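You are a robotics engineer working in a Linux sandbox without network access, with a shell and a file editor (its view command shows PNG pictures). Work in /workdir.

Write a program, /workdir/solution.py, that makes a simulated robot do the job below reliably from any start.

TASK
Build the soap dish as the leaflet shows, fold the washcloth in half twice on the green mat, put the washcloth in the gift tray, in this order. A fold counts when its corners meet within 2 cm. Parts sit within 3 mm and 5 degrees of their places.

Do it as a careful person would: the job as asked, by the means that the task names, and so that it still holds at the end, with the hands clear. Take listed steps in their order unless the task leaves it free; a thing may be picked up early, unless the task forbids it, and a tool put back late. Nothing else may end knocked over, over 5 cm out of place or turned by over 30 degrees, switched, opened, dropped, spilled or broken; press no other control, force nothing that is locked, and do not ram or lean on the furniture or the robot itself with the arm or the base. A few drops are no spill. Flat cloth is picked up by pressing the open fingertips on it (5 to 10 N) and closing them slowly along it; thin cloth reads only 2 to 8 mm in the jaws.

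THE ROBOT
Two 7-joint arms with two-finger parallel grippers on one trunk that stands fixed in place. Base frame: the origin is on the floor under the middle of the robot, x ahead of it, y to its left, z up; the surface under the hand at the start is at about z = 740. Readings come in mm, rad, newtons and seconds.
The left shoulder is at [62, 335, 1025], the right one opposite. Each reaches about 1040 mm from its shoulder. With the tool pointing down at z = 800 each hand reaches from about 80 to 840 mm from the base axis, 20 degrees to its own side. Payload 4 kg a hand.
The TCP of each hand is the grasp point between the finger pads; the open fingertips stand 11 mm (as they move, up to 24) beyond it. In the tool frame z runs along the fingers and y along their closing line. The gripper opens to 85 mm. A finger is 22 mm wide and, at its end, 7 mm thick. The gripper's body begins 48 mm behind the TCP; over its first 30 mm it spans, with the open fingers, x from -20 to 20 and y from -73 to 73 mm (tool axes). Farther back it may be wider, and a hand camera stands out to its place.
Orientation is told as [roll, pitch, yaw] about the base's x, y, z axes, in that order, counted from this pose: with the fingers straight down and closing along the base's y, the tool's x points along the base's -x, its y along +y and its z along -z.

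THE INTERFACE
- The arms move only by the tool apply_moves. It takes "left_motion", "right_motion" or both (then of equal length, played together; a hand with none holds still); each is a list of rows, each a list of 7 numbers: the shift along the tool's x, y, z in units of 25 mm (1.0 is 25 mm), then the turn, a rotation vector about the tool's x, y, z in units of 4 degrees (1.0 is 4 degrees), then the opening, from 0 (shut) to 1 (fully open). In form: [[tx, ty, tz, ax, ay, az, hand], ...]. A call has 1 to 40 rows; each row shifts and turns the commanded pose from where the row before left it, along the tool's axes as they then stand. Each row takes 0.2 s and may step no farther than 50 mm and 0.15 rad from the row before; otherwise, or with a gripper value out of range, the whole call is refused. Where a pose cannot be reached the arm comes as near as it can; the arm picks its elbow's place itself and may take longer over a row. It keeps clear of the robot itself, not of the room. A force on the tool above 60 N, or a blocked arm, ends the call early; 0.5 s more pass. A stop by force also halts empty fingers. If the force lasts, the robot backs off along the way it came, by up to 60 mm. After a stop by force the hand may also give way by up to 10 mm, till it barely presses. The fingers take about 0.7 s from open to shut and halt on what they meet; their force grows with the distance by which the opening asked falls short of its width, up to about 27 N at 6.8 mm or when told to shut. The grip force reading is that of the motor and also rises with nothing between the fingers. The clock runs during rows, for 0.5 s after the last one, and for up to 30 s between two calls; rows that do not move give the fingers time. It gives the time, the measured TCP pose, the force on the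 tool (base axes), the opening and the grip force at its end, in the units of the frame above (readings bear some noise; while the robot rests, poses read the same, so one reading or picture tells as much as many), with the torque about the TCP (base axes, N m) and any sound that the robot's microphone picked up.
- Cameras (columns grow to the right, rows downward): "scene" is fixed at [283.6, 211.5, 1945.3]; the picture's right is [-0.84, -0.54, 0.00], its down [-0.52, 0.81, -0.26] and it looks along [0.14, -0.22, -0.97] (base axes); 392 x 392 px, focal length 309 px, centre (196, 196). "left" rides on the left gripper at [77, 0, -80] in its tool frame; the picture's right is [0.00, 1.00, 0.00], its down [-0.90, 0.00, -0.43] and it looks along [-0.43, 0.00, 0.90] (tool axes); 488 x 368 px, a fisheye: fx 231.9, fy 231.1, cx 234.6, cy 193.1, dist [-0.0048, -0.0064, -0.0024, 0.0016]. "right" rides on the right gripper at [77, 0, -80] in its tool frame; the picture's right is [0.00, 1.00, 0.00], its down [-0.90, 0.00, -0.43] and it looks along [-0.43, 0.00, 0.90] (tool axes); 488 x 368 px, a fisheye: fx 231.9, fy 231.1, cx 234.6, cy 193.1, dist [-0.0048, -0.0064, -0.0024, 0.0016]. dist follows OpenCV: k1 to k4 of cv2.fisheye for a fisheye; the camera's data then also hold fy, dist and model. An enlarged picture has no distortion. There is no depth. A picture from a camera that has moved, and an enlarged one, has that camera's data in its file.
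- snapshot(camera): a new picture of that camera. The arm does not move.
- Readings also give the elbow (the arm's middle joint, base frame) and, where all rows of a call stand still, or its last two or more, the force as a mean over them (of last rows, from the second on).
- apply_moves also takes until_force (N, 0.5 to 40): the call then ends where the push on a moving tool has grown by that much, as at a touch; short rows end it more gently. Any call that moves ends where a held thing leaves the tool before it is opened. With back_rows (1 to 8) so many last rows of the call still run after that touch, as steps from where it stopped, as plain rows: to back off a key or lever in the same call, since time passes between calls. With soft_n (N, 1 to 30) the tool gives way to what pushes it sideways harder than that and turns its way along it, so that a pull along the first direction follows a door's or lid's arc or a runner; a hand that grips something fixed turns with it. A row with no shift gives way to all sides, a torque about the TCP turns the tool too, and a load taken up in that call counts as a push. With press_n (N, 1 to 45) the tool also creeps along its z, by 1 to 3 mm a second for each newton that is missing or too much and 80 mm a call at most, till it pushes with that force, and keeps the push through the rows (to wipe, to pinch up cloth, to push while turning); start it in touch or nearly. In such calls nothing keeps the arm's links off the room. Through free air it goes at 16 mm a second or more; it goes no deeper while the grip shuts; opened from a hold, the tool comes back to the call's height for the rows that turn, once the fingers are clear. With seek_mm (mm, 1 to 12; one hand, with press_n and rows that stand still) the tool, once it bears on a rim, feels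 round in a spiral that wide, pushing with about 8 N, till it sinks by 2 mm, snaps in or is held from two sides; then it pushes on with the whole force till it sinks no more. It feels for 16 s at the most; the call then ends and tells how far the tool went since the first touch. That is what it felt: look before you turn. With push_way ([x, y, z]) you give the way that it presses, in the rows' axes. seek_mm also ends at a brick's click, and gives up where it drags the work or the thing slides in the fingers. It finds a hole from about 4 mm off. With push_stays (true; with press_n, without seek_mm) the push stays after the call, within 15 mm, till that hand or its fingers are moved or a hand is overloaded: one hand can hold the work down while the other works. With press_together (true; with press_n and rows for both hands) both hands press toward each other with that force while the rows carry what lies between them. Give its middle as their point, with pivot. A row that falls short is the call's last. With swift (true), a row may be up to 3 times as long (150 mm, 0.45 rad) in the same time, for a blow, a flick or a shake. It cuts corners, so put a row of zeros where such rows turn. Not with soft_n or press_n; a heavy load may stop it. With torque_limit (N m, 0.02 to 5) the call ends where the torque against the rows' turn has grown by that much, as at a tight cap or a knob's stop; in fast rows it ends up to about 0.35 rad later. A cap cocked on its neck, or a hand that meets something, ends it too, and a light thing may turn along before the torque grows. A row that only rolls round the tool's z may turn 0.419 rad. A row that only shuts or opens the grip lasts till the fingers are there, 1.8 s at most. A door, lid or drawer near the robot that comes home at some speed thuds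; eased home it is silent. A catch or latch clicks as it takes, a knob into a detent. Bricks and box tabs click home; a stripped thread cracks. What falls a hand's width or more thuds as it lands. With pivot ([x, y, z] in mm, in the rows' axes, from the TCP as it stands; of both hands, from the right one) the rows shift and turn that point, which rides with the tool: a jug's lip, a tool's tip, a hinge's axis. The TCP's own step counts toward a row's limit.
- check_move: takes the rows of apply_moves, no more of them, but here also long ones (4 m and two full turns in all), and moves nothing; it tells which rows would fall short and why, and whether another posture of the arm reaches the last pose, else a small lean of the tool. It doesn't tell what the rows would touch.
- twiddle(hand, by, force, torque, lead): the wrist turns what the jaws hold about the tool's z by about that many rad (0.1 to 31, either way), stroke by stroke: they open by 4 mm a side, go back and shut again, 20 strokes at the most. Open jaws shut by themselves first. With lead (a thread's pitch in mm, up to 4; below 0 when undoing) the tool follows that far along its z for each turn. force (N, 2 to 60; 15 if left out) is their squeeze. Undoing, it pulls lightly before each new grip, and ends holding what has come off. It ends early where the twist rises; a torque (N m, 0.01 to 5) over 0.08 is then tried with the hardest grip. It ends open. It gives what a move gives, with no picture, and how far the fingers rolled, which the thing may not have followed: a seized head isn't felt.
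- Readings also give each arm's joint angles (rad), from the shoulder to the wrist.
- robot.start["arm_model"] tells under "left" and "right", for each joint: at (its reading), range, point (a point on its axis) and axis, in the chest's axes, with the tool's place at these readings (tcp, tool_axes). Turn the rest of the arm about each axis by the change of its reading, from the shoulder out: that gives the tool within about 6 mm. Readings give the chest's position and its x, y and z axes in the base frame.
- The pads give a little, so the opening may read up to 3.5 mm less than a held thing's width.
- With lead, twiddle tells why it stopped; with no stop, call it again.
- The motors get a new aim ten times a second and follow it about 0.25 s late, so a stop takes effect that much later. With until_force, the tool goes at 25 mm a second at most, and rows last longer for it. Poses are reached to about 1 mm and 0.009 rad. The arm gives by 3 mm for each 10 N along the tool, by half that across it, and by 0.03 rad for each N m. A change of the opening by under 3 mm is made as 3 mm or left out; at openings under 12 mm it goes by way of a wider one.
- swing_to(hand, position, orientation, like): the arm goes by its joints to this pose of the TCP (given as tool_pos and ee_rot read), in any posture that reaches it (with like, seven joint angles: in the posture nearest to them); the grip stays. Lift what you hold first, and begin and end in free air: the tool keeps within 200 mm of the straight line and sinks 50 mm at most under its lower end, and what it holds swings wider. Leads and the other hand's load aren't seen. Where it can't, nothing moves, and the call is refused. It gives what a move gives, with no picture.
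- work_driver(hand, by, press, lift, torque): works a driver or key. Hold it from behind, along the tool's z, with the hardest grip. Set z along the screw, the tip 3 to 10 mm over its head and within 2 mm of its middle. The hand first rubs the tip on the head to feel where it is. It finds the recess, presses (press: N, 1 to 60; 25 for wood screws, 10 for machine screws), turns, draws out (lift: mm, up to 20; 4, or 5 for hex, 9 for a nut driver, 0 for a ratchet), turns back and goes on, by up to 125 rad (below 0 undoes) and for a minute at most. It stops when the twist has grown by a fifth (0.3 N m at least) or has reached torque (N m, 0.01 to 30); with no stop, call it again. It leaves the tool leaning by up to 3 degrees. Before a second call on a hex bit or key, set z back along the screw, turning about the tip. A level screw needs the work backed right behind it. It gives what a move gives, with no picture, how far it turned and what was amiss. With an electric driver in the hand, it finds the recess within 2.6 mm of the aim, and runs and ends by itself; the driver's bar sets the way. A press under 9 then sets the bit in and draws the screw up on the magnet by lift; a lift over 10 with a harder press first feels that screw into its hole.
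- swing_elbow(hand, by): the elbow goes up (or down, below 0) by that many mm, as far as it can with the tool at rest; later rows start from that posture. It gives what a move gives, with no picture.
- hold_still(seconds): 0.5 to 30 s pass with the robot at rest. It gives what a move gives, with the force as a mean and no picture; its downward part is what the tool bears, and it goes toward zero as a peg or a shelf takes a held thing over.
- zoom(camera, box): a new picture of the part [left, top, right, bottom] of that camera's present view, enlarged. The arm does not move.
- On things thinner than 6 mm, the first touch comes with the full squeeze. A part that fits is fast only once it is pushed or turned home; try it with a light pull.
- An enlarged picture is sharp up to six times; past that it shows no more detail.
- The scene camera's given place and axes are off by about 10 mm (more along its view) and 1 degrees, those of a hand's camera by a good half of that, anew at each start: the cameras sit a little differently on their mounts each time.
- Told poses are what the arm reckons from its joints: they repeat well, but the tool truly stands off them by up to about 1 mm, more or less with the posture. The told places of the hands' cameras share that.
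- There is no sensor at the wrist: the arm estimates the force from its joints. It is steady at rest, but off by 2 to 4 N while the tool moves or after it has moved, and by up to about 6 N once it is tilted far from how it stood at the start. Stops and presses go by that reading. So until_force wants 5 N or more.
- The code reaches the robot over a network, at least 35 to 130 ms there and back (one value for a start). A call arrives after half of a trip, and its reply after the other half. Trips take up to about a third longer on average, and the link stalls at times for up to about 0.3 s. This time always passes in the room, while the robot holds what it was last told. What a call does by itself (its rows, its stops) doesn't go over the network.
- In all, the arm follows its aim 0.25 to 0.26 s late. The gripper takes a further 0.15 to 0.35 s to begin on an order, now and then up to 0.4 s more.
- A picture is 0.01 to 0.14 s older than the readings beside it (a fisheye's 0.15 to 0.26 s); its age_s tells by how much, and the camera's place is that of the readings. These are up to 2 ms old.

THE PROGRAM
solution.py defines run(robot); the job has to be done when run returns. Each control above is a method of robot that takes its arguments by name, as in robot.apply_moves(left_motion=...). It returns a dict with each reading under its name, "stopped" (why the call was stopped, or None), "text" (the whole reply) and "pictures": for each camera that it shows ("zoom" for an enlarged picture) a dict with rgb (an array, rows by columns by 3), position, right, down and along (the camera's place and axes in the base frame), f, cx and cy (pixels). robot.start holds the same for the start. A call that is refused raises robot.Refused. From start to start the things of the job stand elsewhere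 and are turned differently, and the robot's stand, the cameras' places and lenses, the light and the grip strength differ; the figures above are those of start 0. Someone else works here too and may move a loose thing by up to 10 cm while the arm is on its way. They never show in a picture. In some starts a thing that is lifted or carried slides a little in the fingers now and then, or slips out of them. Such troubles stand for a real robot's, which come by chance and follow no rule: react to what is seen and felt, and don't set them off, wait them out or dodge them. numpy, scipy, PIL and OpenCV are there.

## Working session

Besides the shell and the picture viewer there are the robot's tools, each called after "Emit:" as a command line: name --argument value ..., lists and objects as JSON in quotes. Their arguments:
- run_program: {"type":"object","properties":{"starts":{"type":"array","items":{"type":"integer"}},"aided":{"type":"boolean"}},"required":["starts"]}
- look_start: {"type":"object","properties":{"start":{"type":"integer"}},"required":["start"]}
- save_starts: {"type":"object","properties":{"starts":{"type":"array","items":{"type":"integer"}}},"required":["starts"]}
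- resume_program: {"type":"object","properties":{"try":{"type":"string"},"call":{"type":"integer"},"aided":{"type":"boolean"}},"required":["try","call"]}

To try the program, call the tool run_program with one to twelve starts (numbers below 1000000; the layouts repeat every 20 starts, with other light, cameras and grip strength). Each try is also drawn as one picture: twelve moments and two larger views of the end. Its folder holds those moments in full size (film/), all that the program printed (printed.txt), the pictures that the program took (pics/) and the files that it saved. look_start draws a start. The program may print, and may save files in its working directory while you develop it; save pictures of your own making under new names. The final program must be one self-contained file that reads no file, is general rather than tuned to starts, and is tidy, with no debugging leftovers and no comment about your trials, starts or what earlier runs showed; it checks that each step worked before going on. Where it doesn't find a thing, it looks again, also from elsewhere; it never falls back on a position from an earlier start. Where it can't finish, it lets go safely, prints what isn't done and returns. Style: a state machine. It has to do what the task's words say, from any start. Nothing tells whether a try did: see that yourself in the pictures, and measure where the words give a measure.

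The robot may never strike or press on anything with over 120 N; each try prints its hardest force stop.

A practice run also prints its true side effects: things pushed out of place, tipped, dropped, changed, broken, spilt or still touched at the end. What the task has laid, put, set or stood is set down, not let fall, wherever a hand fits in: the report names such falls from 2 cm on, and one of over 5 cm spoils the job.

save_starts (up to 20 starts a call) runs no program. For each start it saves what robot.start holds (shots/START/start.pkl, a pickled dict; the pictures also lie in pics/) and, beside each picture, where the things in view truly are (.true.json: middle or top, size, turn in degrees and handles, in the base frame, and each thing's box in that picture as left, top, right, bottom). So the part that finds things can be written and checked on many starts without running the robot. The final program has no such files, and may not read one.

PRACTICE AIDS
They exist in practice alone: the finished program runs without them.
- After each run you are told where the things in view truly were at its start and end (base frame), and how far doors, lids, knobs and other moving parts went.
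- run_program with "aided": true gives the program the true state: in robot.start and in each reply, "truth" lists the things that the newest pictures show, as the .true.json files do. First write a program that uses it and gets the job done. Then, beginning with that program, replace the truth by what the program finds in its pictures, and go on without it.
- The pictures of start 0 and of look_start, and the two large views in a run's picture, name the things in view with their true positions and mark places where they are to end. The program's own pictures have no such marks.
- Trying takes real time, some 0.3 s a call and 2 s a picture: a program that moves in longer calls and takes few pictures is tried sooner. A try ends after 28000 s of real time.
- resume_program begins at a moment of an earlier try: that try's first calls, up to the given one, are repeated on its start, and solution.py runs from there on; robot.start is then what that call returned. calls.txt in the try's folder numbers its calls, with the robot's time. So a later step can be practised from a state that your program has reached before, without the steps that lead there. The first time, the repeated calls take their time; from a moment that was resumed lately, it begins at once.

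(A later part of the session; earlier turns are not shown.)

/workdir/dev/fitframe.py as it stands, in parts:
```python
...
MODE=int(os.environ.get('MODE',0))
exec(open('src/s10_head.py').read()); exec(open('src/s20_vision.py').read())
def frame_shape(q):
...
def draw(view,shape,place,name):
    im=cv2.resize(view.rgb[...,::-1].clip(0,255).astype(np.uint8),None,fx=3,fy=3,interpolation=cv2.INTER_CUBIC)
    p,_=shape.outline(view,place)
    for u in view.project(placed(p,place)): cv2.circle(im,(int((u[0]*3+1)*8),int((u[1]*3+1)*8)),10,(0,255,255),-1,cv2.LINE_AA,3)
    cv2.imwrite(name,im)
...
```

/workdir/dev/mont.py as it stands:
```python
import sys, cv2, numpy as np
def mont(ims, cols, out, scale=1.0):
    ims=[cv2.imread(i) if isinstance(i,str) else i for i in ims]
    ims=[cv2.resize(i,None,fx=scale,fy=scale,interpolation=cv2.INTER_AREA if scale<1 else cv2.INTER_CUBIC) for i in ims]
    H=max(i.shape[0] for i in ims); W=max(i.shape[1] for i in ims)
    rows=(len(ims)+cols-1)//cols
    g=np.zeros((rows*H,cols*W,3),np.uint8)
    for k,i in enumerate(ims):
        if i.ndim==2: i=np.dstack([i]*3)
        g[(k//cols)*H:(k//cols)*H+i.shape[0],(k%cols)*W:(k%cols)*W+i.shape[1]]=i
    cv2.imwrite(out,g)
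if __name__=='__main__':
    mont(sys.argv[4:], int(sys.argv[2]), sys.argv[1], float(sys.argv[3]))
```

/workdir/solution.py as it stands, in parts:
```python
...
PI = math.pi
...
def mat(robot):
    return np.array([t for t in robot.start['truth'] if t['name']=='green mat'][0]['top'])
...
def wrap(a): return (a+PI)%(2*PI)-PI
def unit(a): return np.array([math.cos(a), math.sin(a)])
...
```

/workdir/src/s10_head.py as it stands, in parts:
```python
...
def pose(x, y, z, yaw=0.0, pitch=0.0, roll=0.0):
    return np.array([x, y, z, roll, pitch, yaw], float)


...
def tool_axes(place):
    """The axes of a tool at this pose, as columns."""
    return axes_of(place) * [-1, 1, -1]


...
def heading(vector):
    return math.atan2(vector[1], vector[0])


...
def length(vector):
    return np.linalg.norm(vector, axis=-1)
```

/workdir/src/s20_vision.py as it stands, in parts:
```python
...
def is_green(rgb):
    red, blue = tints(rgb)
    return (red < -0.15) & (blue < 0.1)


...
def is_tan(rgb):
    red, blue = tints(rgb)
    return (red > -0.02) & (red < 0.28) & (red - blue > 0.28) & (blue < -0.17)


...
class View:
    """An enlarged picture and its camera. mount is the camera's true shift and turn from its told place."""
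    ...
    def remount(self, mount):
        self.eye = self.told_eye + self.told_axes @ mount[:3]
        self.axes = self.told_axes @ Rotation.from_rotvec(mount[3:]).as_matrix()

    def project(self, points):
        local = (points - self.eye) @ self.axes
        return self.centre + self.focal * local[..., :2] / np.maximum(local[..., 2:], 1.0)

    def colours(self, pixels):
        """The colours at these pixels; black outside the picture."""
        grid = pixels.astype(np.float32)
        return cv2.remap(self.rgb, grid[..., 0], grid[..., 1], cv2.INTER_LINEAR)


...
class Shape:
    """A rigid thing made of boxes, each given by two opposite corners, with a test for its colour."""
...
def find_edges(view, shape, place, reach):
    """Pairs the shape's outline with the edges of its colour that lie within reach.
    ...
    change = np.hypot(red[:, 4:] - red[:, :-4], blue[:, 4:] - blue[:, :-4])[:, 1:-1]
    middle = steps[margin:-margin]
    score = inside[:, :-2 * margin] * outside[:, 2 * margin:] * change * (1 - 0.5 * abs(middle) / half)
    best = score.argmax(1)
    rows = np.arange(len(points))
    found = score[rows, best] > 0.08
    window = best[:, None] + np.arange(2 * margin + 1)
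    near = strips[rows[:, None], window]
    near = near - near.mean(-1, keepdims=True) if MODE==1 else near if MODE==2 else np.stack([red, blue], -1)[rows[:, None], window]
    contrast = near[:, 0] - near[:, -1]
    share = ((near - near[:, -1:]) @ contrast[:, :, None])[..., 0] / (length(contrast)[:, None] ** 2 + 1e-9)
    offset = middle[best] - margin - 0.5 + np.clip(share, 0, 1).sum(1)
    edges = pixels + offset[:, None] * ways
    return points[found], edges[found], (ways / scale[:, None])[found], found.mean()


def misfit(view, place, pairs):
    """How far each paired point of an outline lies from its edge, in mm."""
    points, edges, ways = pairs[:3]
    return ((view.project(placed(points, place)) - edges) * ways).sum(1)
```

```bash
cd /workdir && python3 - <<'EOF'
s=open('src/s20_vision.py').read()
a=s.index("    near = near - near.mean"); b=s.index("\n",a)
s=s[:a]+"    near = near - near.mean(-1, keepdims=True)"+s[b:]
open('src/s20_vision.py','w').write(s)
EOF
cat > dev/fitframe3.py <<'EOF'
import sys; sys.path.insert(0,'dev')
from fitframe import *
np.set_printoptions(precision=2,suppress=True,linewidth=200)
q=np.array([81,39,17,34.3,22.2,10,6.2,69,79,8.8]); sh=frame_shape(q)
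for f in sorted(glob.glob('runs/011*/data.pkl')):
  d=pickle.load(open(f,'rb')); t=[t for t in d['truth'] if t['name']=='soap dish frame'][0]
  for sel in ([0,1,2,3,4],[0,2,3]):
    views=[View(d['pics'][f'frame{i}'],np.zeros(6)) for i in sel]
    x=np.r_[t['centre'][:2],740,math.radians(t['yaw']),np.zeros(6)]
    for it,reach in enumerate((9,6,4,2,1.5,1,1)):
        for v in views: v.remount(x[4:10])
        pairs=[find_edges(v,sh,pose(*x[:4]),reach) for v in views]
        def res(x):
            out=[]
            for v,pr in zip(views,pairs):
                v.remount(x[4:10]); out.append(misfit(v,pose(*x[:4]),pr))
            return np.concatenate(out+[x[4:7]/20,x[7:10]*50,[(x[2]-740)*3]])
        r=least_squares(res,x,loss='soft_l1',f_scale=max(0.2,reach/5),x_scale=np.r_[1,1,1,.01,1,1,1,.01,.01,.01]); x=r.x
    print(f[9:16],'err',x[:2]-t['centre'][:2],'z %.2f'%x[2],'%.2f'%(math.degrees(x[3])-t['yaw']),'mount',x[4:7],np.degrees(x[7:10]),'mad',np.array([np.median(abs(misfit(v,pose(*x[:4]),pr))) for v,pr in zip(views,pairs)]))
    # held slat and frame in the hover picture
    v=View(d['pics']['over'],x[4:]); pl=pose(*x[:4])
    for reach in (3,2,1,1):
        pr=find_edges(v,sh,pl,reach); pl=pose(*least_squares(lambda y: misfit(v,pose(*y),pr),pl[[0,1,2,5]],loss='soft_l1',f_scale=.2,x_scale=[1,1,1,.01]).x)
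    print('    over: frame',pl[:3]-x[:3],'%.2f'%math.degrees(pl[5]-x[3]),'%.2f %.3f'%(pr[3],np.median(abs(misfit(v,pl,pr)))),end='')
    sl=Shape([[[-33.5,-6,-9],[33.5,6,9]]],is_tan,lambda c:~is_tan(c)&(c[...,1]>45),spacing=1.0)
    for n in('grip','over'):
        v=View(d['pics'][n],x[4:]); tp=d['pics'][n]['pose']; pl=tp.copy(); pl[:3]+=tool_axes(tp)@[0,0,22]
        for reach in (3,2,1,1):
            pr=find_edges(v,sl,pl,reach)
            if len(pr[0])<5: break
            pl[:3]=least_squares(lambda y: misfit(v,np.r_[y,pl[3:]],pr),pl[:3],loss='soft_l1',f_scale=.2).x
        print(' |',n,(pl[:3]-tp[:3])@tool_axes(tp),'z %.1f'%pl[2],'%.2f %.3f'%(pr[3],np.median(abs(misfit(v,pl,pr)))),end='')
    print()
draw(v,sl,pl,'v/a.png')
EOF
python3 dev/fitframe3.py
```

```text
start0/ err [-0.3  -1.44] z 740.10 0.74 mount [ -0.66  -0.45 -12.4 ] [-0.07  0.09 -0.06] mad [0.09 0.1  0.17 0.07 0.12]
    over: frame [0.99 0.36 0.07] -0.08 0.51 0.050 | grip [-0.34 -0.05 23.71] z 752.4 0.66 0.101 | over [ 1.09 -0.09 20.16] z 774.8 0.58 0.187
start0/ err [-0.27 -1.49] z 740.06 0.66 mount [  0.82  -0.86 -12.41] [-0.2  -0.38 -0.09] mad [0.08 0.11 0.07]
    over: frame [1.08 0.46 0.31] 0.07 0.52 0.045 | grip [-0.18  0.41 23.63] z 752.5 0.67 0.092 | over [ 1.19  0.4  20.16] z 774.8 0.55 0.160
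start1/ err [ 0.7  -0.29] z 741.24 0.14 mount [-4.69 -2.24 -3.5 ] [ 0.48  0.37 -0.32] mad [0.08 0.1  0.04 0.04 0.07]
    over: frame [ 0.67 -0.27  0.11] 0.03 0.55 0.022 | grip [-0.01  0.4  21.55] z 753.9 0.76 0.168 | over [ 0.59  0.23 20.98] z 773.9 0.51 0.093
start1/ err [ 0.68 -0.33] z 740.03 -0.99 mount [-4.11 -2.96 -2.46] [ 0.43 -0.02  0.75] mad [0.07 0.06 0.04]
    over: frame [1.08 0.47 0.19] -0.05 0.55 0.030 | grip [-0.04 -0.06 22.95] z 752.6 0.73 0.094 | over [ 0.61 -0.05 22.27] z 772.6 0.56 0.061
start10 err [-0.47 -0.71] z 739.89 -0.77 mount [-1.51  0.44 -3.08] [0.56 0.1  1.39] mad [0.17 0.12 0.09 0.15 0.16]
    over: frame [-0.13  0.75 -0.31] -0.25 0.59 0.087 | grip [-2.54 -0.09 24.25] z 752.5 0.77 0.208 | over [-0.57 -0.13 20.08] z 774.7 0.84 0.209
start10 err [-0.4  -0.76] z 740.00 0.47 mount [-0.74 -0.56 -3.3 ] [0.19 0.1  0.05] mad [0.13 0.05 0.13]
    over: frame [-0.32  0.1   0.15] 0.08 0.59 0.022 | grip [-2.27  0.98 23.97] z 752.8 0.77 0.081 | over [-0.7   0.93 20.24] z 774.6 0.90 0.168
start2/ err [ 0.7  -0.92] z 742.38 0.42 mount [ 2.78 -4.41 -6.99] [-0.32  0.61  0.09] mad [0.12 0.04 0.03 0.05 0.14]
    over: frame [0.49 0.38 0.55] -0.12 0.41 0.033 | grip [15.62 -0.32 21.2 ] z 755.3 0.57 0.061 | over [13.94  0.71 19.1 ] z 775.2 0.51 0.060
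start2/ err [ 0.7  -0.93] z 740.02 0.47 mount [ 3.59 -6.3  -4.71] [-0.61  0.36 -0.  ] mad [0.1  0.05 0.09]
    over: frame [0.53 0.23 0.25] -0.07 0.41 0.042 | grip [14.01  0.01 23.63] z 752.8 0.54 0.072 | over [13.39  1.06 21.5 ] z 772.8 0.52 0.079
start3/ err [ 0.38 -0.17] z 740.53 0.32 mount [-3.57  1.08 -2.8 ] [ 0.88  0.29 -0.3 ] mad [0.17 0.1  0.11 0.13 0.14]
    over: frame [-0.25  0.23 -0.47] -0.07 0.47 0.100 | grip [-1.55  0.04 24.11] z 752.1 0.63 0.068 | over [-0.6  -0.35 22.44] z 772.4 0.50 0.089
start3/ err [ 0.47 -0.17] z 739.88 -0.44 mount [-3.32 -0.25 -2.44] [0.52 0.09 0.35] mad [0.19 0.09 0.1 ]
    over: frame [0.34 0.7  0.14] 0.01 0.47 0.091 | grip [-1.12 -0.3  24.32] z 751.9 0.63 0.114 | over [-0.11 -0.57 22.69] z 772.1 0.50 0.107
start4/ err [ 0.14 -0.69] z 742.29 -3.64 mount [-0.25 -1.6  -1.4 ] [-0.08 -0.84  3.04] mad [0.18 0.14 0.07 0.11 0.19]
    over: frame [ 0.15  1.97 -0.36] -0.25 0.52 0.104 | grip [-1.64 -0.95 20.7 ] z 754.6 0.47 0.169 | over [-1.01 -1.12 20.61] z 773.7 0.43 0.272
start4/ err [ 0.15 -0.72] z 739.71 -1.28 mount [-1.73 -3.25  0.79] [-0.3   0.09  0.85] mad [0.16 0.06 0.09]
    over: frame [-0.04  0.7   0.27] -0.14 0.53 0.104 | grip [-1.31 -0.63 22.7 ] z 752.6 0.64 0.114 | over [-0.63 -0.75 22.63] z 771.7 0.55 0.152
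```

```bash
cd /workdir
cat > dev/grid1.py <<'EOF'
import sys; sys.path.insert(0,'dev')
from fitframe import *
from mont import mont
ims=[]
for s in (0,1,4):
    d=pickle.load(open(f'runs/011_start{s}/data.pkl','rb')); M=[t for t in d['truth'] if t['name']=='green mat'][0]['top']; print(M)
    for n in('surveyz','frame2'):
        v=View(d['pics'][n],np.zeros(6))
        X,Y=np.meshgrid(M[0]+np.arange(-400,100),M[1]+np.arange(-500,300),indexing='ij')
        im=v.colours(v.project(np.stack([X,Y,0*X+740.],-1)))
        g=np.log(im.sum(-1)+10); r=(g-cv2.GaussianBlur(g,(0,0),4))*is_green(im)
        ims.append(np.clip(128+r*1500,0,255).astype(np.uint8))
mont(ims,2,'v/a.png')
EOF
python3 dev/grid1.py
```

```text
[734.0, -80.0, 740.0]
[634.0, -80.0, 740.0]
[784.0, 20.0, 740.0]
```

View /workdir/v/a.png

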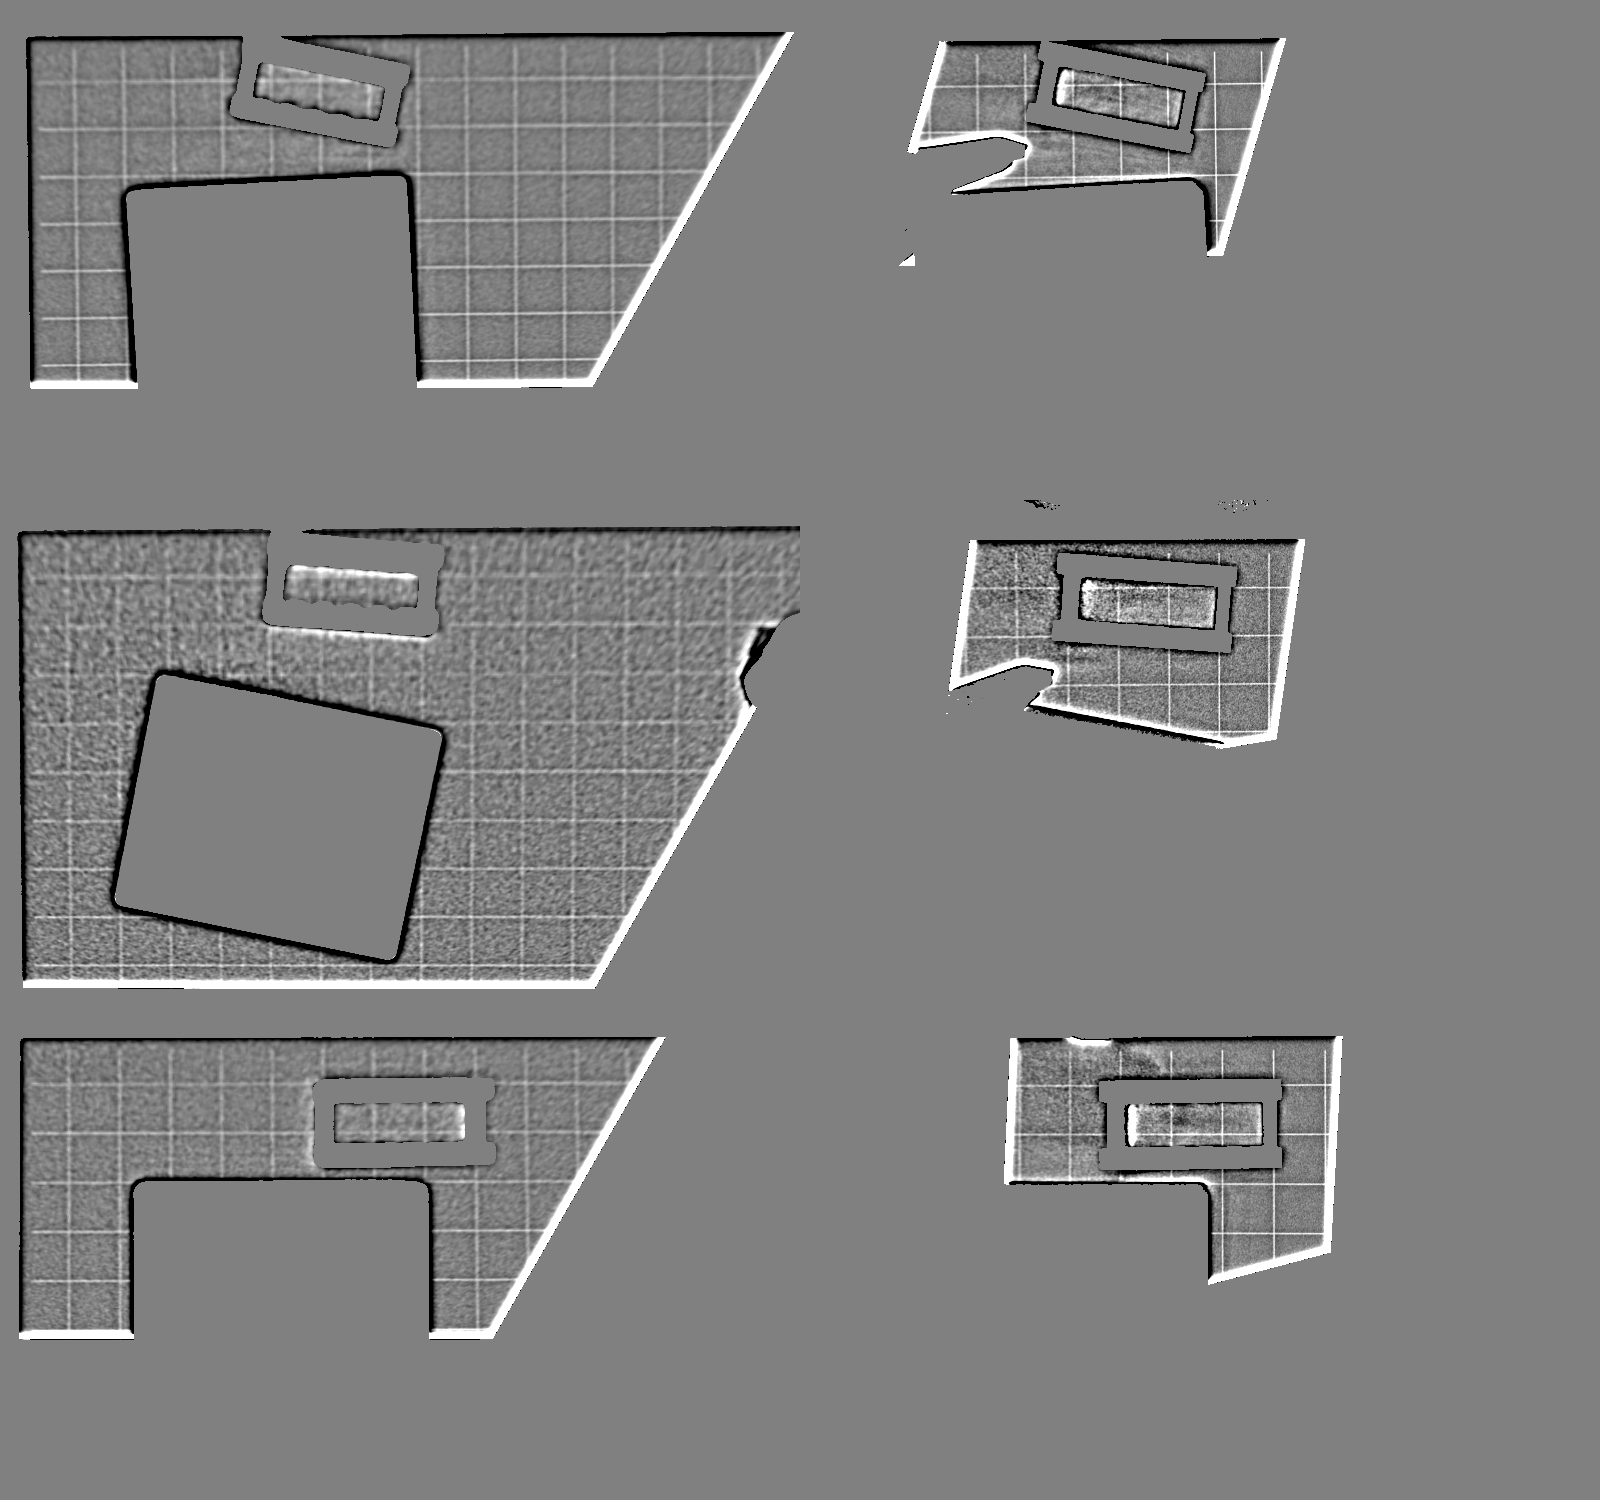

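```bash
cd /workdir && cat > src/s15_world.py <<'EOF'

# ---------------------------------------------------------------- the robot and the table

HANDS = ('left', 'right')
SIDE = {'left': 1, 'right': -1}
SHOULDER = {hand: np.array([62.0, 335.0 * SIDE[hand], 1025.0]) for hand in HANDS}
ARM_REACH = 712.0               # shoulder to wrist
HAND_LENGTH = 310.0             # wrist to TCP
FULL_WIDTH = 85.0
CAMERA = np.array([77.0, 0.0, -80.0])
CAMERA_AXES = np.array([[0.0, 1.0, 0.0], [-0.902, 0.0, -0.431], [-0.431, 0.0, 0.902]]).T

MAT = 740.0
MAT_GRID = np.array([48.67, 50.53])


class Trouble(Exception):
    """The job can't go on."""

EOF
cat > src/s25_plan.py <<'EOF'

# ---------------------------------------------------------------- plans: pictures seen from straight above

class Plan:
    """A view redrawn as a square map of the level z; rows run along x and columns along y."""

    def __init__(self, view, centre, half, z, grain=1.0):
        self.grain = grain
        self.origin = np.asarray(centre[:2], float) - half
        steps = np.arange(round(2 * half / grain)) * grain
        self.xy = self.origin + np.stack(np.meshgrid(steps, steps, indexing='ij'), -1)
        self.pixels = view.project(np.dstack([self.xy, np.full(self.xy.shape[:2], z)]))
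        self.rgb = view.colours(self.pixels)

    def disc(self, radius):
        size = 2 * round(radius / self.grain) + 1
        return cv2.getStructuringElement(cv2.MORPH_ELLIPSE, (size, size))

    def grown(self, mask, by):
        change = cv2.dilate if by > 0 else cv2.erode
        return change(mask.astype(np.uint8), self.disc(abs(by))) > 0


def grid_marks(view):
    """Pixels that lie on the mat's printed lines, and for each the axis that its line crosses."""
    plan = Plan(view, view.eye, 0.75 * (view.eye[2] - MAT), MAT, 0.5)
    bare = plan.grown(plan.grown(is_green(cv2.blur(plan.rgb, (5, 5))), 1), -7)
    shade = np.log(plan.rgb.sum(2) + 10)
    pixels, axes = [], []
    for axis in range(2):
        ridge = -ndimage.gaussian_filter1d(ndimage.uniform_filter1d(shade, 50, 1 - axis), 2.0, axis, order=2)
        ridge *= ndimage.minimum_filter1d(bare, 50, 1 - axis)
        if not ridge.any():
            continue
        peaks = (ridge == ndimage.maximum_filter1d(ridge, 61, axis)) & (ridge > 2.5 * ridge[ridge != 0].std())
        peaks &= np.indices(peaks.shape)[1 - axis] % 30 == 0
        pixels.extend(plan.pixels[peaks])
        axes.extend([axis] * peaks.sum())
    return np.reshape(pixels, (-1, 2)), np.array(axes, int)


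def fit_mount(views):
    """Finds how a camera sits on its hand from views of the mat's grid. Gives None if they don't tell."""
    marks = [grid_marks(view) for view in views]
    if min(np.bincount(axes, minlength=2).min() for _, axes in marks) < 8:
        return None

    def offsets(mount, origin):
        found = []
        for view, (pixels, axes) in zip(views, marks):
            view.remount(mount)
            across = view.on_level(pixels, MAT)[np.arange(len(axes)), axes]
            found.append(wrap(across - origin[axes], MAT_GRID[axes]))
        return np.concatenate(found)

    axes = np.concatenate([axes for _, axes in marks])
    phases = np.exp(2j * PI * offsets(np.zeros(6), np.zeros(2)) / MAT_GRID[axes])
    origin = [np.angle(phases[axes == axis].sum()) / (2 * PI) * MAT_GRID[axis] for axis in range(2)]
    guess = np.r_[np.zeros(6), origin]
    for tolerance in (6.0, 2.0, 0.6):
        guess = least_squares(lambda x: np.r_[offsets(x[:6], x[6:]), x[:3] / 30, x[3:6] * 20], guess,
                              loss='cauchy', f_scale=tolerance, x_scale=[1, 1, 1, 0.005, 0.005, 0.005, 1, 1]).x
    print('mount', guess[:3].round(2), np.degrees(guess[3:6]).round(2), len(axes), np.median(abs(offsets(guess[:6], guess[6:]))).round(2))  #DEV
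    return guess[:6] if np.median(abs(offsets(guess[:6], guess[6:]))) < 1.0 else None

EOF
python3 - <<'EOF'
s=open('src/s20_vision.py').read()
s=s.replace('''    def colours(self, pixels):''','''    def on_level(self, pixels, z):
        """Where the rays through these pixels meet the level z."""
        rays = np.column_stack([(pixels - self.centre) / self.focal, np.ones(len(pixels))]) @ self.axes.T
        return self.eye + rays * (z - self.eye[2]) / rays[:, 2:]

    def colours(self, pixels):''')
open('src/s20_vision.py','w').write(s)
EOF
cat > src/s30_arms.py <<'EOF'

# ---------------------------------------------------------------- arms

def bearing(hand, point):
    return heading(np.asarray(point[:2]) - SHOULDER[hand][:2])


def wrist_yaw(hand, point, yaw, period=PI):
    """Of the yaws that differ from this one by whole periods, the one in the middle of the wrist's range."""
    middle = bearing(hand, point) + PI
    return middle + wrap(yaw - middle, period)


def stretch(hand, place):
    """How far the wrist is from the shoulder at this pose."""
    return length(place[:3] - HAND_LENGTH * tool_axes(place)[:, 2] - SHOULDER[hand])


def lookout(point, height, yaw, pitch=0.2):
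    """The pose that puts the hand's camera this high over a point of the mat."""
    place = pose(point[0], point[1], MAT + height, yaw, pitch)
    place[:3] -= tool_axes(place) @ CAMERA
    return place


def tip_depth(width):
    """How far the fingertips stand beyond the TCP at this opening."""
    return 24.0 - 13.0 * (width / FULL_WIDTH) ** 2.5


class Arms:
    """Both arms with their grippers and cameras."""

    def __init__(self, robot):
        self.robot = robot
        self.reading = robot.hold_still(seconds=0.5)
        self.asked = {hand: min(self.width(hand), FULL_WIDTH) for hand in HANDS}
        self.mount = {hand: np.zeros(6) for hand in HANDS}
        self.lens = {hand: robot.snapshot(camera=hand)['pictures'][hand] for hand in HANDS}

    def width(self, hand):
        return self.reading[hand + '_width']

    def place(self, hand):
        """The measured pose, with a yaw that counts the wrist's whole turns."""
        point = self.reading[hand + '_tool_pos']
        roll, pitch, yaw = self.reading[hand + '_ee_rot']
        rough = PI + bearing(hand, point) - SIDE[hand] * self.reading[hand + '_joint angles'][6]
        return pose(*point, rough + wrap(yaw - rough), pitch, roll)

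    def play(self, paths, **options):
        """Plays (pose, width) paths of equal length. Gives the reason if that was stopped."""
        for first in range(0, len(next(iter(paths.values()))), 40):
            motions = {}
            for hand, path in paths.items():
                before, rows = self.place(hand), []
                for place, width in path[first:first + 40]:
                    axes = tool_axes(before)
                    shift = (place[:3] - before[:3]) @ axes / 25
                    turn = Rotation.from_matrix(axes.T @ tool_axes(place)).as_rotvec(degrees=True) / 4
                    rows.append([*shift.tolist(), *turn.tolist(), float(width) / FULL_WIDTH])
                    before, self.asked[hand] = place, width
                motions[hand + '_motion'] = rows
            self.reading = self.robot.apply_moves(**motions, **options)
            for line in self.reading['text'].split('\n'):  #DEV
                if any(w in line for w in ('reach', 'heard', 'sound', 'left the', 'blocked', 'above')): print('  !!', line[:170])  #DEV
            if self.reading['stopped']:
                return self.reading['stopped']
        return None

    def move(self, routes, width=None, step=40.0, rest=0, **options):
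        """Takes each hand along straight lines through its poses, in step with the other hand."""
        paths = {hand: [] for hand in routes}
        starts = {hand: self.place(hand) for hand in routes}
        for goals in zip(*routes.values()):
            legs = {hand: goal - starts[hand] for hand, goal in zip(routes, goals)}
            count = math.ceil(max(max(length(leg[:3]) / step, length(leg[3:]) / 0.12, 1) for leg in legs.values()))
            for hand, leg in legs.items():
                opening = self.asked[hand] if width is None else width
                paths[hand] += [(starts[hand] + leg * (row + 1) / count, opening) for row in range(count)]
                starts[hand] = starts[hand] + leg
        return self.play({hand: path + path[-1:] * rest for hand, path in paths.items()}, **options)

    def go(self, hand, *goals, **options):
        return self.move({hand: goals}, **options)

    def grip(self, hand, *widths, **options):
        return self.play({hand: [(self.place(hand), width) for width in widths]}, **options)

    def swing(self, hand, goal):
        """Goes to a pose by the joints, ending with the elbow up and the wrist in the middle of its range."""
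        self.reading = self.robot.swing_to(hand=hand, position=goal[:3].tolist(), orientation=goal[3:].tolist(),
                                           like=[0, 0.4, 0, 1.5, 0, 1.2, 0])

    def look(self, hand, point, radius):
        """An enlarged view of what lies within the radius of a point."""
        place, lens = self.place(hand), self.lens[hand]
        local = ((np.asarray(point[:3]) - place[:3]) @ tool_axes(place) - CAMERA) @ CAMERA_AXES
        off_axis = math.atan2(length(local[:2]), local[2])
        centre = [lens['cx'], lens['cy']] + lens['f'] * off_axis * unit(heading(local))
        half = min(lens['f'] * math.atan2(radius, length(local)), 170.0)
        centre = np.clip(centre, half + 8, np.array(lens['rgb'].shape[1::-1]) - half - 8)
        reply = self.robot.zoom(camera=hand, box=np.r_[centre - half, centre + half].tolist())
        self.truth = reply.get('truth')  #DEV
        return View(reply['pictures']['zoom'], self.mount[hand])

EOF
cat > dev/build.sh <<'EOF'
#!/bin/bash
# build.sh [extra files...] : dev build; build.sh final : stripped
cd /workdir
if [ "$1" == final ]; then cat src/s*.py | grep -v '#DEV' | cat -s > /tmp/f.py; python3 dev/tidy.py /tmp/f.py > solution.py; else cat src/s*.py "$@" > solution.py; fi
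python3 -m py_compile solution.py
EOF
chmod +x dev/build.sh
cat > dev/e3.py <<'EOF'
def run(robot):
    np.set_printoptions(precision=2,suppress=True,linewidth=200)
    A=Arms(robot)
    for h in HANDS: A.swing(h,pose(430,(230 if h=='left' else -330),1000,PI))
    spots={'left':(540,190),'right':(520,-230)}
    for rep in range(2):
        V={h:[] for h in HANDS}
        for dy,ht in ((0,330),(1.4,220),(-1.4,220)):
            A.move({h:[lookout(spots[h],ht,PI+dy*SIDE[h])] for h in HANDS},rest=2*rep)
            for h in HANDS: V[h].append(A.look(h,[*spots[h],MAT],ht*0.7))
        print('t',A.reading['t'])
        for h in HANDS: fit_mount(V[h])
    p=pose(500,-250,900,PI); A.go('right',p,width=0)
    A.look('right',p[:3]+[0,0,-15],50)
    out=[]
    for d in ([0,0,0],[.3,0,0],[.3,0,0],[0,.5,0],[0,-.5,0],[-1,0,0],[0,1,0],[0,0,-5],[0,0,-5],[0,0,-5],[0,0,15],[0,0,-15]):
        a=A.place('right'); A.go('right',a+pose(*d),rest=1,step=5); out.append(A.place('right')-a-pose(*d))
    print((np.array(out)*[1,1,1,57,57,57]).T)
EOF
dev/build.sh dev/e3.py
```

```text
(no output)
```

Emit:
run_program --starts '[0,1,4,10]'

```text
start 0: the program ran to its end; ended at 57 s after 37 calls; force stops 0; side effects: none; picture: runs/012_start0/film.png
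truly, at the start (base frame, mm): soap dish frame middle [432.0, -258.0, 748.0], turned -102.0 degrees; wooden slat middle [583.0, -214.0, 754.0], turned -177.0 degrees; wooden slat middle [585.0, -252.0, 754.0], turned -177.0 degrees; wooden slat middle [587.0, -290.0, 754.0], turned -177.0 degrees; wooden slat middle [589.0, -328.0, 754.0], turned -177.0 degrees; wooden slat middle [591.0, -366.0, 754.0], turned -177.0 degrees; wooden slat middle [592.0, -404.0, 754.0], turned -177.0 degrees; violet soap bar middle [681.0, -305.0, 757.0], turned -87.0 degrees; washcloth middle [547.0, 248.0, 758.0], its own corners [[599.0, 202.0, 743.0], [500.0, 245.0, 743.0], [451.0, 346.0, 752.0], [683.0, 275.0, 745.0]], 44% lying open; green mat top [734.0, -80.0, 740.0], turned 90.0 degrees; gift tray top [634.0, -307.0, 745.0], turned -87.0 degrees; gift tray middle [634.0, -307.0, 752.0], turned -87.0 degrees; wing nut middle [661.0, -650.0, 758.0], turned -180.0 degrees
truly, at the end (base frame, mm): soap dish frame middle [432.0, -258.0, 748.0], turned -102.0 degrees; wooden slat middle [583.0, -214.0, 754.0], turned -177.0 degrees; wooden slat middle [585.0, -252.0, 754.0], turned -177.0 degrees; wooden slat middle [587.0, -290.0, 754.0], turned -177.0 degrees; wooden slat middle [589.0, -328.0, 754.0], turned -177.0 degrees; wooden slat middle [591.0, -366.0, 754.0], turned -177.0 degrees; wooden slat middle [592.0, -404.0, 754.0], turned -177.0 degrees; violet soap bar middle [681.0, -305.0, 757.0], turned -87.0 degrees; washcloth middle [547.0, 248.0, 758.0], its own corners [[599.0, 202.0, 743.0], [500.0, 245.0, 743.0], [451.0, 346.0, 752.0], [683.0, 275.0, 745.0]], 44% lying open; green mat top [734.0, -80.0, 740.0], turned 90.0 degrees; gift tray top [634.0, -307.0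, 745.0], turned -87.0 degrees; gift tray middle [634.0, -307.0, 752.0], turned -87.0 degrees; leaflet middle [915.0, -109.0, 873.0], turned -92.0 degrees
t 27.2
mount [-0.37 -4.12 -7.49] [-0.5   0.18 -0.08] 708 0.2
mount [ -0.7    0.5  -12.63] [0.16 0.01 0.53] 478 0.35
t 40.8
mount [-0.9  -3.12 -7.35] [-0.29  0.3  -0.1 ] 685 0.17
mount [  0.96   2.01 -12.36] [ 0.5  -0.53  0.35] 478 0.15
[[-0.4  -0.3  -0.3   0.9  -0.1   0.2  -0.6   0.5  -0.3   0.4  -0.1  -0.7 ]
 [-0.1   0.    0.    0.1   0.5  -0.6  -0.3  -0.1  -0.1   0.1   0.4  -0.1 ]
 [-0.1   0.    0.    0.    0.    0.1   0.1   0.3  -0.5   0.    0.7  -0.7 ]
 [ 0.06  0.    0.    0.    0.    0.    0.    0.    0.    0.    0.    0.  ]
 [ 0.06  0.    0.    0.    0.    0.    0.    0.   -0.06  0.    0.06 -0.06]
 [ 0.    0.    0.    0.    0.    0.   -0.    0.    0.    0.   -0.    0.  ]]

start 1: the program ran to its end; ended at 62 s after 37 calls; force stops 0; side effects: none; picture: runs/012_start1/film.png
truly, at the start (base frame, mm): soap dish frame middle [333.0, -227.0, 748.0], turned -94.0 degrees; wooden slat middle [530.0, -197.0, 754.0], turned 168.0 degrees; wooden slat middle [522.0, -235.0, 754.0], turned 168.0 degrees; wooden slat middle [515.0, -272.0, 754.0], turned 168.0 degrees; wooden slat middle [507.0, -309.0, 754.0], turned 168.0 degrees; wooden slat middle [500.0, -346.0, 754.0], turned 168.0 degrees; wooden slat middle [492.0, -384.0, 754.0], turned 168.0 degrees; violet soap bar middle [602.0, -309.0, 757.0], turned -102.0 degrees; washcloth middle [467.0, 223.0, 758.0], its own corners [[523.0, 183.0, 743.0], [420.0, 212.0, 743.0], [359.0, 307.0, 748.0], [596.0, 271.0, 744.0]], 44% lying open; green mat top [634.0, -80.0, 740.0], turned 90.0 degrees; gift tray top [556.0, -300.0, 745.0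], turned -102.0 degrees; gift tray middle [556.0, -300.0, 752.0], turned -102.0 degrees; leaflet middle [845.0, -6.0, 873.0], turned -86.0 degrees; wing nut middle [561.0, -650.0, 758.0], turned -180.0 degrees; short wall middle [709.0, -650.0, 773.0], turned -180.0 degrees
truly, at the end (base frame, mm): soap dish frame middle [333.0, -227.0, 748.0], turned -94.0 degrees; wooden slat middle [530.0, -197.0, 754.0], turned 168.0 degrees; wooden slat middle [522.0, -235.0, 754.0], turned 168.0 degrees; wooden slat middle [515.0, -272.0, 754.0], turned 168.0 degrees; wooden slat middle [507.0, -309.0, 754.0], turned 168.0 degrees; wooden slat middle [500.0, -346.0, 754.0], turned 168.0 degrees; wooden slat middle [492.0, -384.0, 754.0], turned 168.0 degrees; violet soap bar middle [602.0, -309.0, 757.0], turned -102.0 degrees; washcloth middle [467.0, 223.0, 758.0], its own corners [[523.0, 183.0, 743.0], [420.0, 212.0, 743.0], [359.0, 307.0, 748.0], [596.0, 271.0, 744.0]], 44% lying open; green mat top [634.0, -80.0, 740.0], turned 90.0 degrees; gift tray top [556.0, -300.0, 745.0], turned -102.0 degrees; gift tray middle [556.0, -300.0, 752.0], turned -102.0 degrees; leaflet middle [845.0, -6.0, 873.0], turned -86.0 degrees; wing nut middle [561.0, -650.0, 758.0], turned -180.0 degrees
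t 30.4
mount [ 2.25  1.54 -0.91] [ 0.18 -0.43  0.37] 733 0.15
mount [-4.5  -1.64 -1.59] [0.77 0.18 0.28] 518 0.15
t 44.5
mount [ 1.92  1.37 -0.94] [ 0.19 -0.34  0.4 ] 730 0.15
mount [-4.7  -1.49 -1.85] [0.74 0.17 0.31] 511 0.18
[[-0.1  -0.2   0.6   0.    0.    0.1  -0.4   0.5   0.    0.2  -0.8   0.5 ]
 [-0.1   0.    0.1  -0.6   0.5  -0.6   0.4   0.    0.    0.2  -0.3   0.3 ]
 [-0.4   0.1   0.   -0.1   0.   -0.1   0.2  -0.3  -0.2   0.7  -0.2   0.1 ]
 [ 0.    0.    0.    0.    0.    0.    0.    0.    0.    0.    0.    0.  ]
 [ 0.    0.    0.    0.    0.    0.   -0.11  0.    0.    0.    0.11 -0.11]
 [ 0.23  0.   -0.    0.    0.   -0.    0.    0.   -0.    0.    0.    0.  ]]

start 4: the program ran to its end; ended at 58 s after 37 calls; force stops 0; side effects: none; picture: runs/012_start4/film.png
truly, at the start (base frame, mm): soap dish frame middle [507.0, -84.0, 748.0], turned -89.0 degrees; wooden slat middle [628.0, -110.0, 754.0], turned -180.0 degrees; wooden slat middle [628.0, -148.0, 754.0], turned -180.0 degrees; wooden slat middle [628.0, -186.0, 754.0], turned -180.0 degrees; wooden slat middle [628.0, -224.0, 754.0], turned -180.0 degrees; wooden slat middle [628.0, -262.0, 754.0], turned -180.0 degrees; wooden slat middle [628.0, -300.0, 754.0], turned -180.0 degrees; violet soap bar middle [721.0, -205.0, 757.0], turned -90.0 degrees; washcloth middle [626.0, 342.0, 759.0], its own corners [[645.0, 274.0, 743.0], [563.0, 369.0, 744.0], [589.0, 466.0, 743.0], [735.0, 295.0, 744.0]], 37% lying open; green mat top [784.0, 20.0, 740.0], turned 90.0 degrees; gift tray top [674.0, -205.0, 745.0], turned -90.0 degrees; gift tray middle [674.0, -205.0, 752.0], turned -90.0 degrees
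truly, at the end (base frame, mm): soap dish frame middle [507.0, -84.0, 748.0], turned -89.0 degrees; wooden slat middle [628.0, -110.0, 754.0], turned -180.0 degrees; wooden slat middle [628.0, -148.0, 754.0], turned -180.0 degrees; wooden slat middle [628.0, -186.0, 754.0], turned -180.0 degrees; wooden slat middle [628.0, -224.0, 754.0], turned -180.0 degrees; wooden slat middle [628.0, -262.0, 754.0], turned -180.0 degrees; wooden slat middle [628.0, -300.0, 754.0], turned -180.0 degrees; violet soap bar middle [721.0, -205.0, 757.0], turned -90.0 degrees; washcloth middle [626.0, 342.0, 759.0], its own corners [[645.0, 274.0, 743.0], [563.0, 369.0, 744.0], [589.0, 466.0, 743.0], [735.0, 295.0, 744.0]], 37% lying open; green mat top [784.0, 20.0, 740.0], turned 90.0 degrees; gift tray top [674.0, -205.0, 745.0], turned -90.0 degrees; gift tray middle [674.0, -205.0, 752.0], turned -90.0 degrees; wing nut middle [711.0, -550.0, 758.0], turned -180.0 degrees; wing nut middle [711.0, -600.0, 758.0], turned -180.0 degrees
t 28.3
mount [ 1.87 -1.91  5.93] [-0.82  0.37  0.15] 743 0.31
mount [-0.44 -4.22  1.19] [-0.64 -0.02  0.27] 305 0.19
t 41.8
mount [1.61 0.37 6.92] [-0.35  0.45  0.28] 752 0.15
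mount [ 0.16 -4.08  1.08] [-0.47 -0.18  0.15] 306 0.11
[[ 0.1  -0.3  -0.3   0.    0.   -0.1  -0.2  -0.1   0.6  -0.8   0.7  -0.1 ]
 [-0.6   0.    0.   -0.5   0.5  -0.4   0.    0.9   0.4  -0.8   0.2  -0.2 ]
 [ 0.    0.    0.    0.    0.    0.1   0.   -0.3  -0.1   0.1   0.   -0.4 ]
 [-0.06  0.    0.    0.    0.    0.    0.    0.    0.    0.   -0.06  0.06]
 [-0.11  0.    0.    0.    0.    0.    0.    0.    0.    0.    0.    0.  ]
 [-0.06  0.    0.    0.    0.   -0.    0.    0.   -0.    0.    0.   -0.  ]]

start 10: the program ran to its end; ended at 58 s after 37 calls; force stops 0; side effects: none; picture: runs/012_start10/film.png
truly, at the start (base frame, mm): soap dish frame middle [537.0, -375.0, 748.0], turned -96.0 degrees; wooden slat middle [673.0, -272.0, 754.0], turned -175.0 degrees; wooden slat middle [676.0, -309.0, 754.0], turned -175.0 degrees; wooden slat middle [680.0, -347.0, 754.0], turned -175.0 degrees; wooden slat middle [683.0, -385.0, 754.0], turned -175.0 degrees; wooden slat middle [686.0, -423.0, 754.0], turned -175.0 degrees; wooden slat middle [689.0, -461.0, 754.0], turned -175.0 degrees; violet soap bar middle [774.0, -358.0, 757.0], turned -85.0 degrees; washcloth middle [702.0, 209.0, 760.0], its own corners [[723.0, 136.0, 743.0], [650.0, 234.0, 743.0], [668.0, 335.0, 743.0], [809.0, 149.0, 744.0]], 40% lying open; green mat top [834.0, -130.0, 740.0], turned 90.0 degrees; gift tray top [727.0, -362.0, 745.0], turned -85.0 degrees; gift tray middle [727.0, -362.0, 752.0], turned -85.0 degrees
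truly, at the end (base frame, mm): soap dish frame middle [537.0, -375.0, 748.0], turned -96.0 degrees; wooden slat middle [673.0, -272.0, 754.0], turned -175.0 degrees; wooden slat middle [676.0, -309.0, 754.0], turned -175.0 degrees; wooden slat middle [680.0, -347.0, 754.0], turned -175.0 degrees; wooden slat middle [683.0, -385.0, 754.0], turned -175.0 degrees; wooden slat middle [686.0, -423.0, 754.0], turned -175.0 degrees; wooden slat middle [689.0, -461.0, 754.0], turned -175.0 degrees; violet soap bar middle [774.0, -358.0, 757.0], turned -85.0 degrees; washcloth middle [702.0, 209.0, 760.0], its own corners [[723.0, 136.0, 743.0], [650.0, 234.0, 743.0], [668.0, 335.0, 743.0], [809.0, 149.0, 744.0]], 40% lying open; green mat top [834.0, -130.0, 740.0], turned 90.0 degrees; gift tray top [727.0, -362.0, 745.0], turned -85.0 degrees; gift tray middle [727.0, -362.0, 752.0], turned -85.0 degrees
t 27.9
mount [  1.97  -6.19 -13.42] [-0.33  0.09 -0.15] 492 0.17
mount [-1.85 -0.15 -3.05] [0.32 0.36 0.31] 396 0.14
t 41.5
mount [  0.85  -4.93 -13.14] [-0.15  0.3  -0.08] 500 0.14
mount [-0.93 -0.16 -2.5 ] [0.32 0.15 0.2 ] 396 0.14
[[-0.2  -0.3  -0.3   1.    0.    0.1  -0.5   0.    0.    0.3  -0.4   0.  ]
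 [ 0.    0.    0.   -0.2   0.4  -0.1  -0.3   0.    0.2   0.1  -0.3   0.  ]
 [-0.4   0.    0.    0.    0.1   0.    0.   -0.2   0.1  -0.1   0.   -0.1 ]
 [ 0.    0.    0.   -0.11  0.11  0.    0.    0.   -0.11  0.11 -0.11  0.11]
 [-0.11  0.    0.    0.    0.    0.    0.    0.    0.06 -0.06  0.11 -0.06]
 [ 0.07  0.    0.   -0.    0.    0.    0.   -0.    0.    0.   -0.    0.  ]]
```

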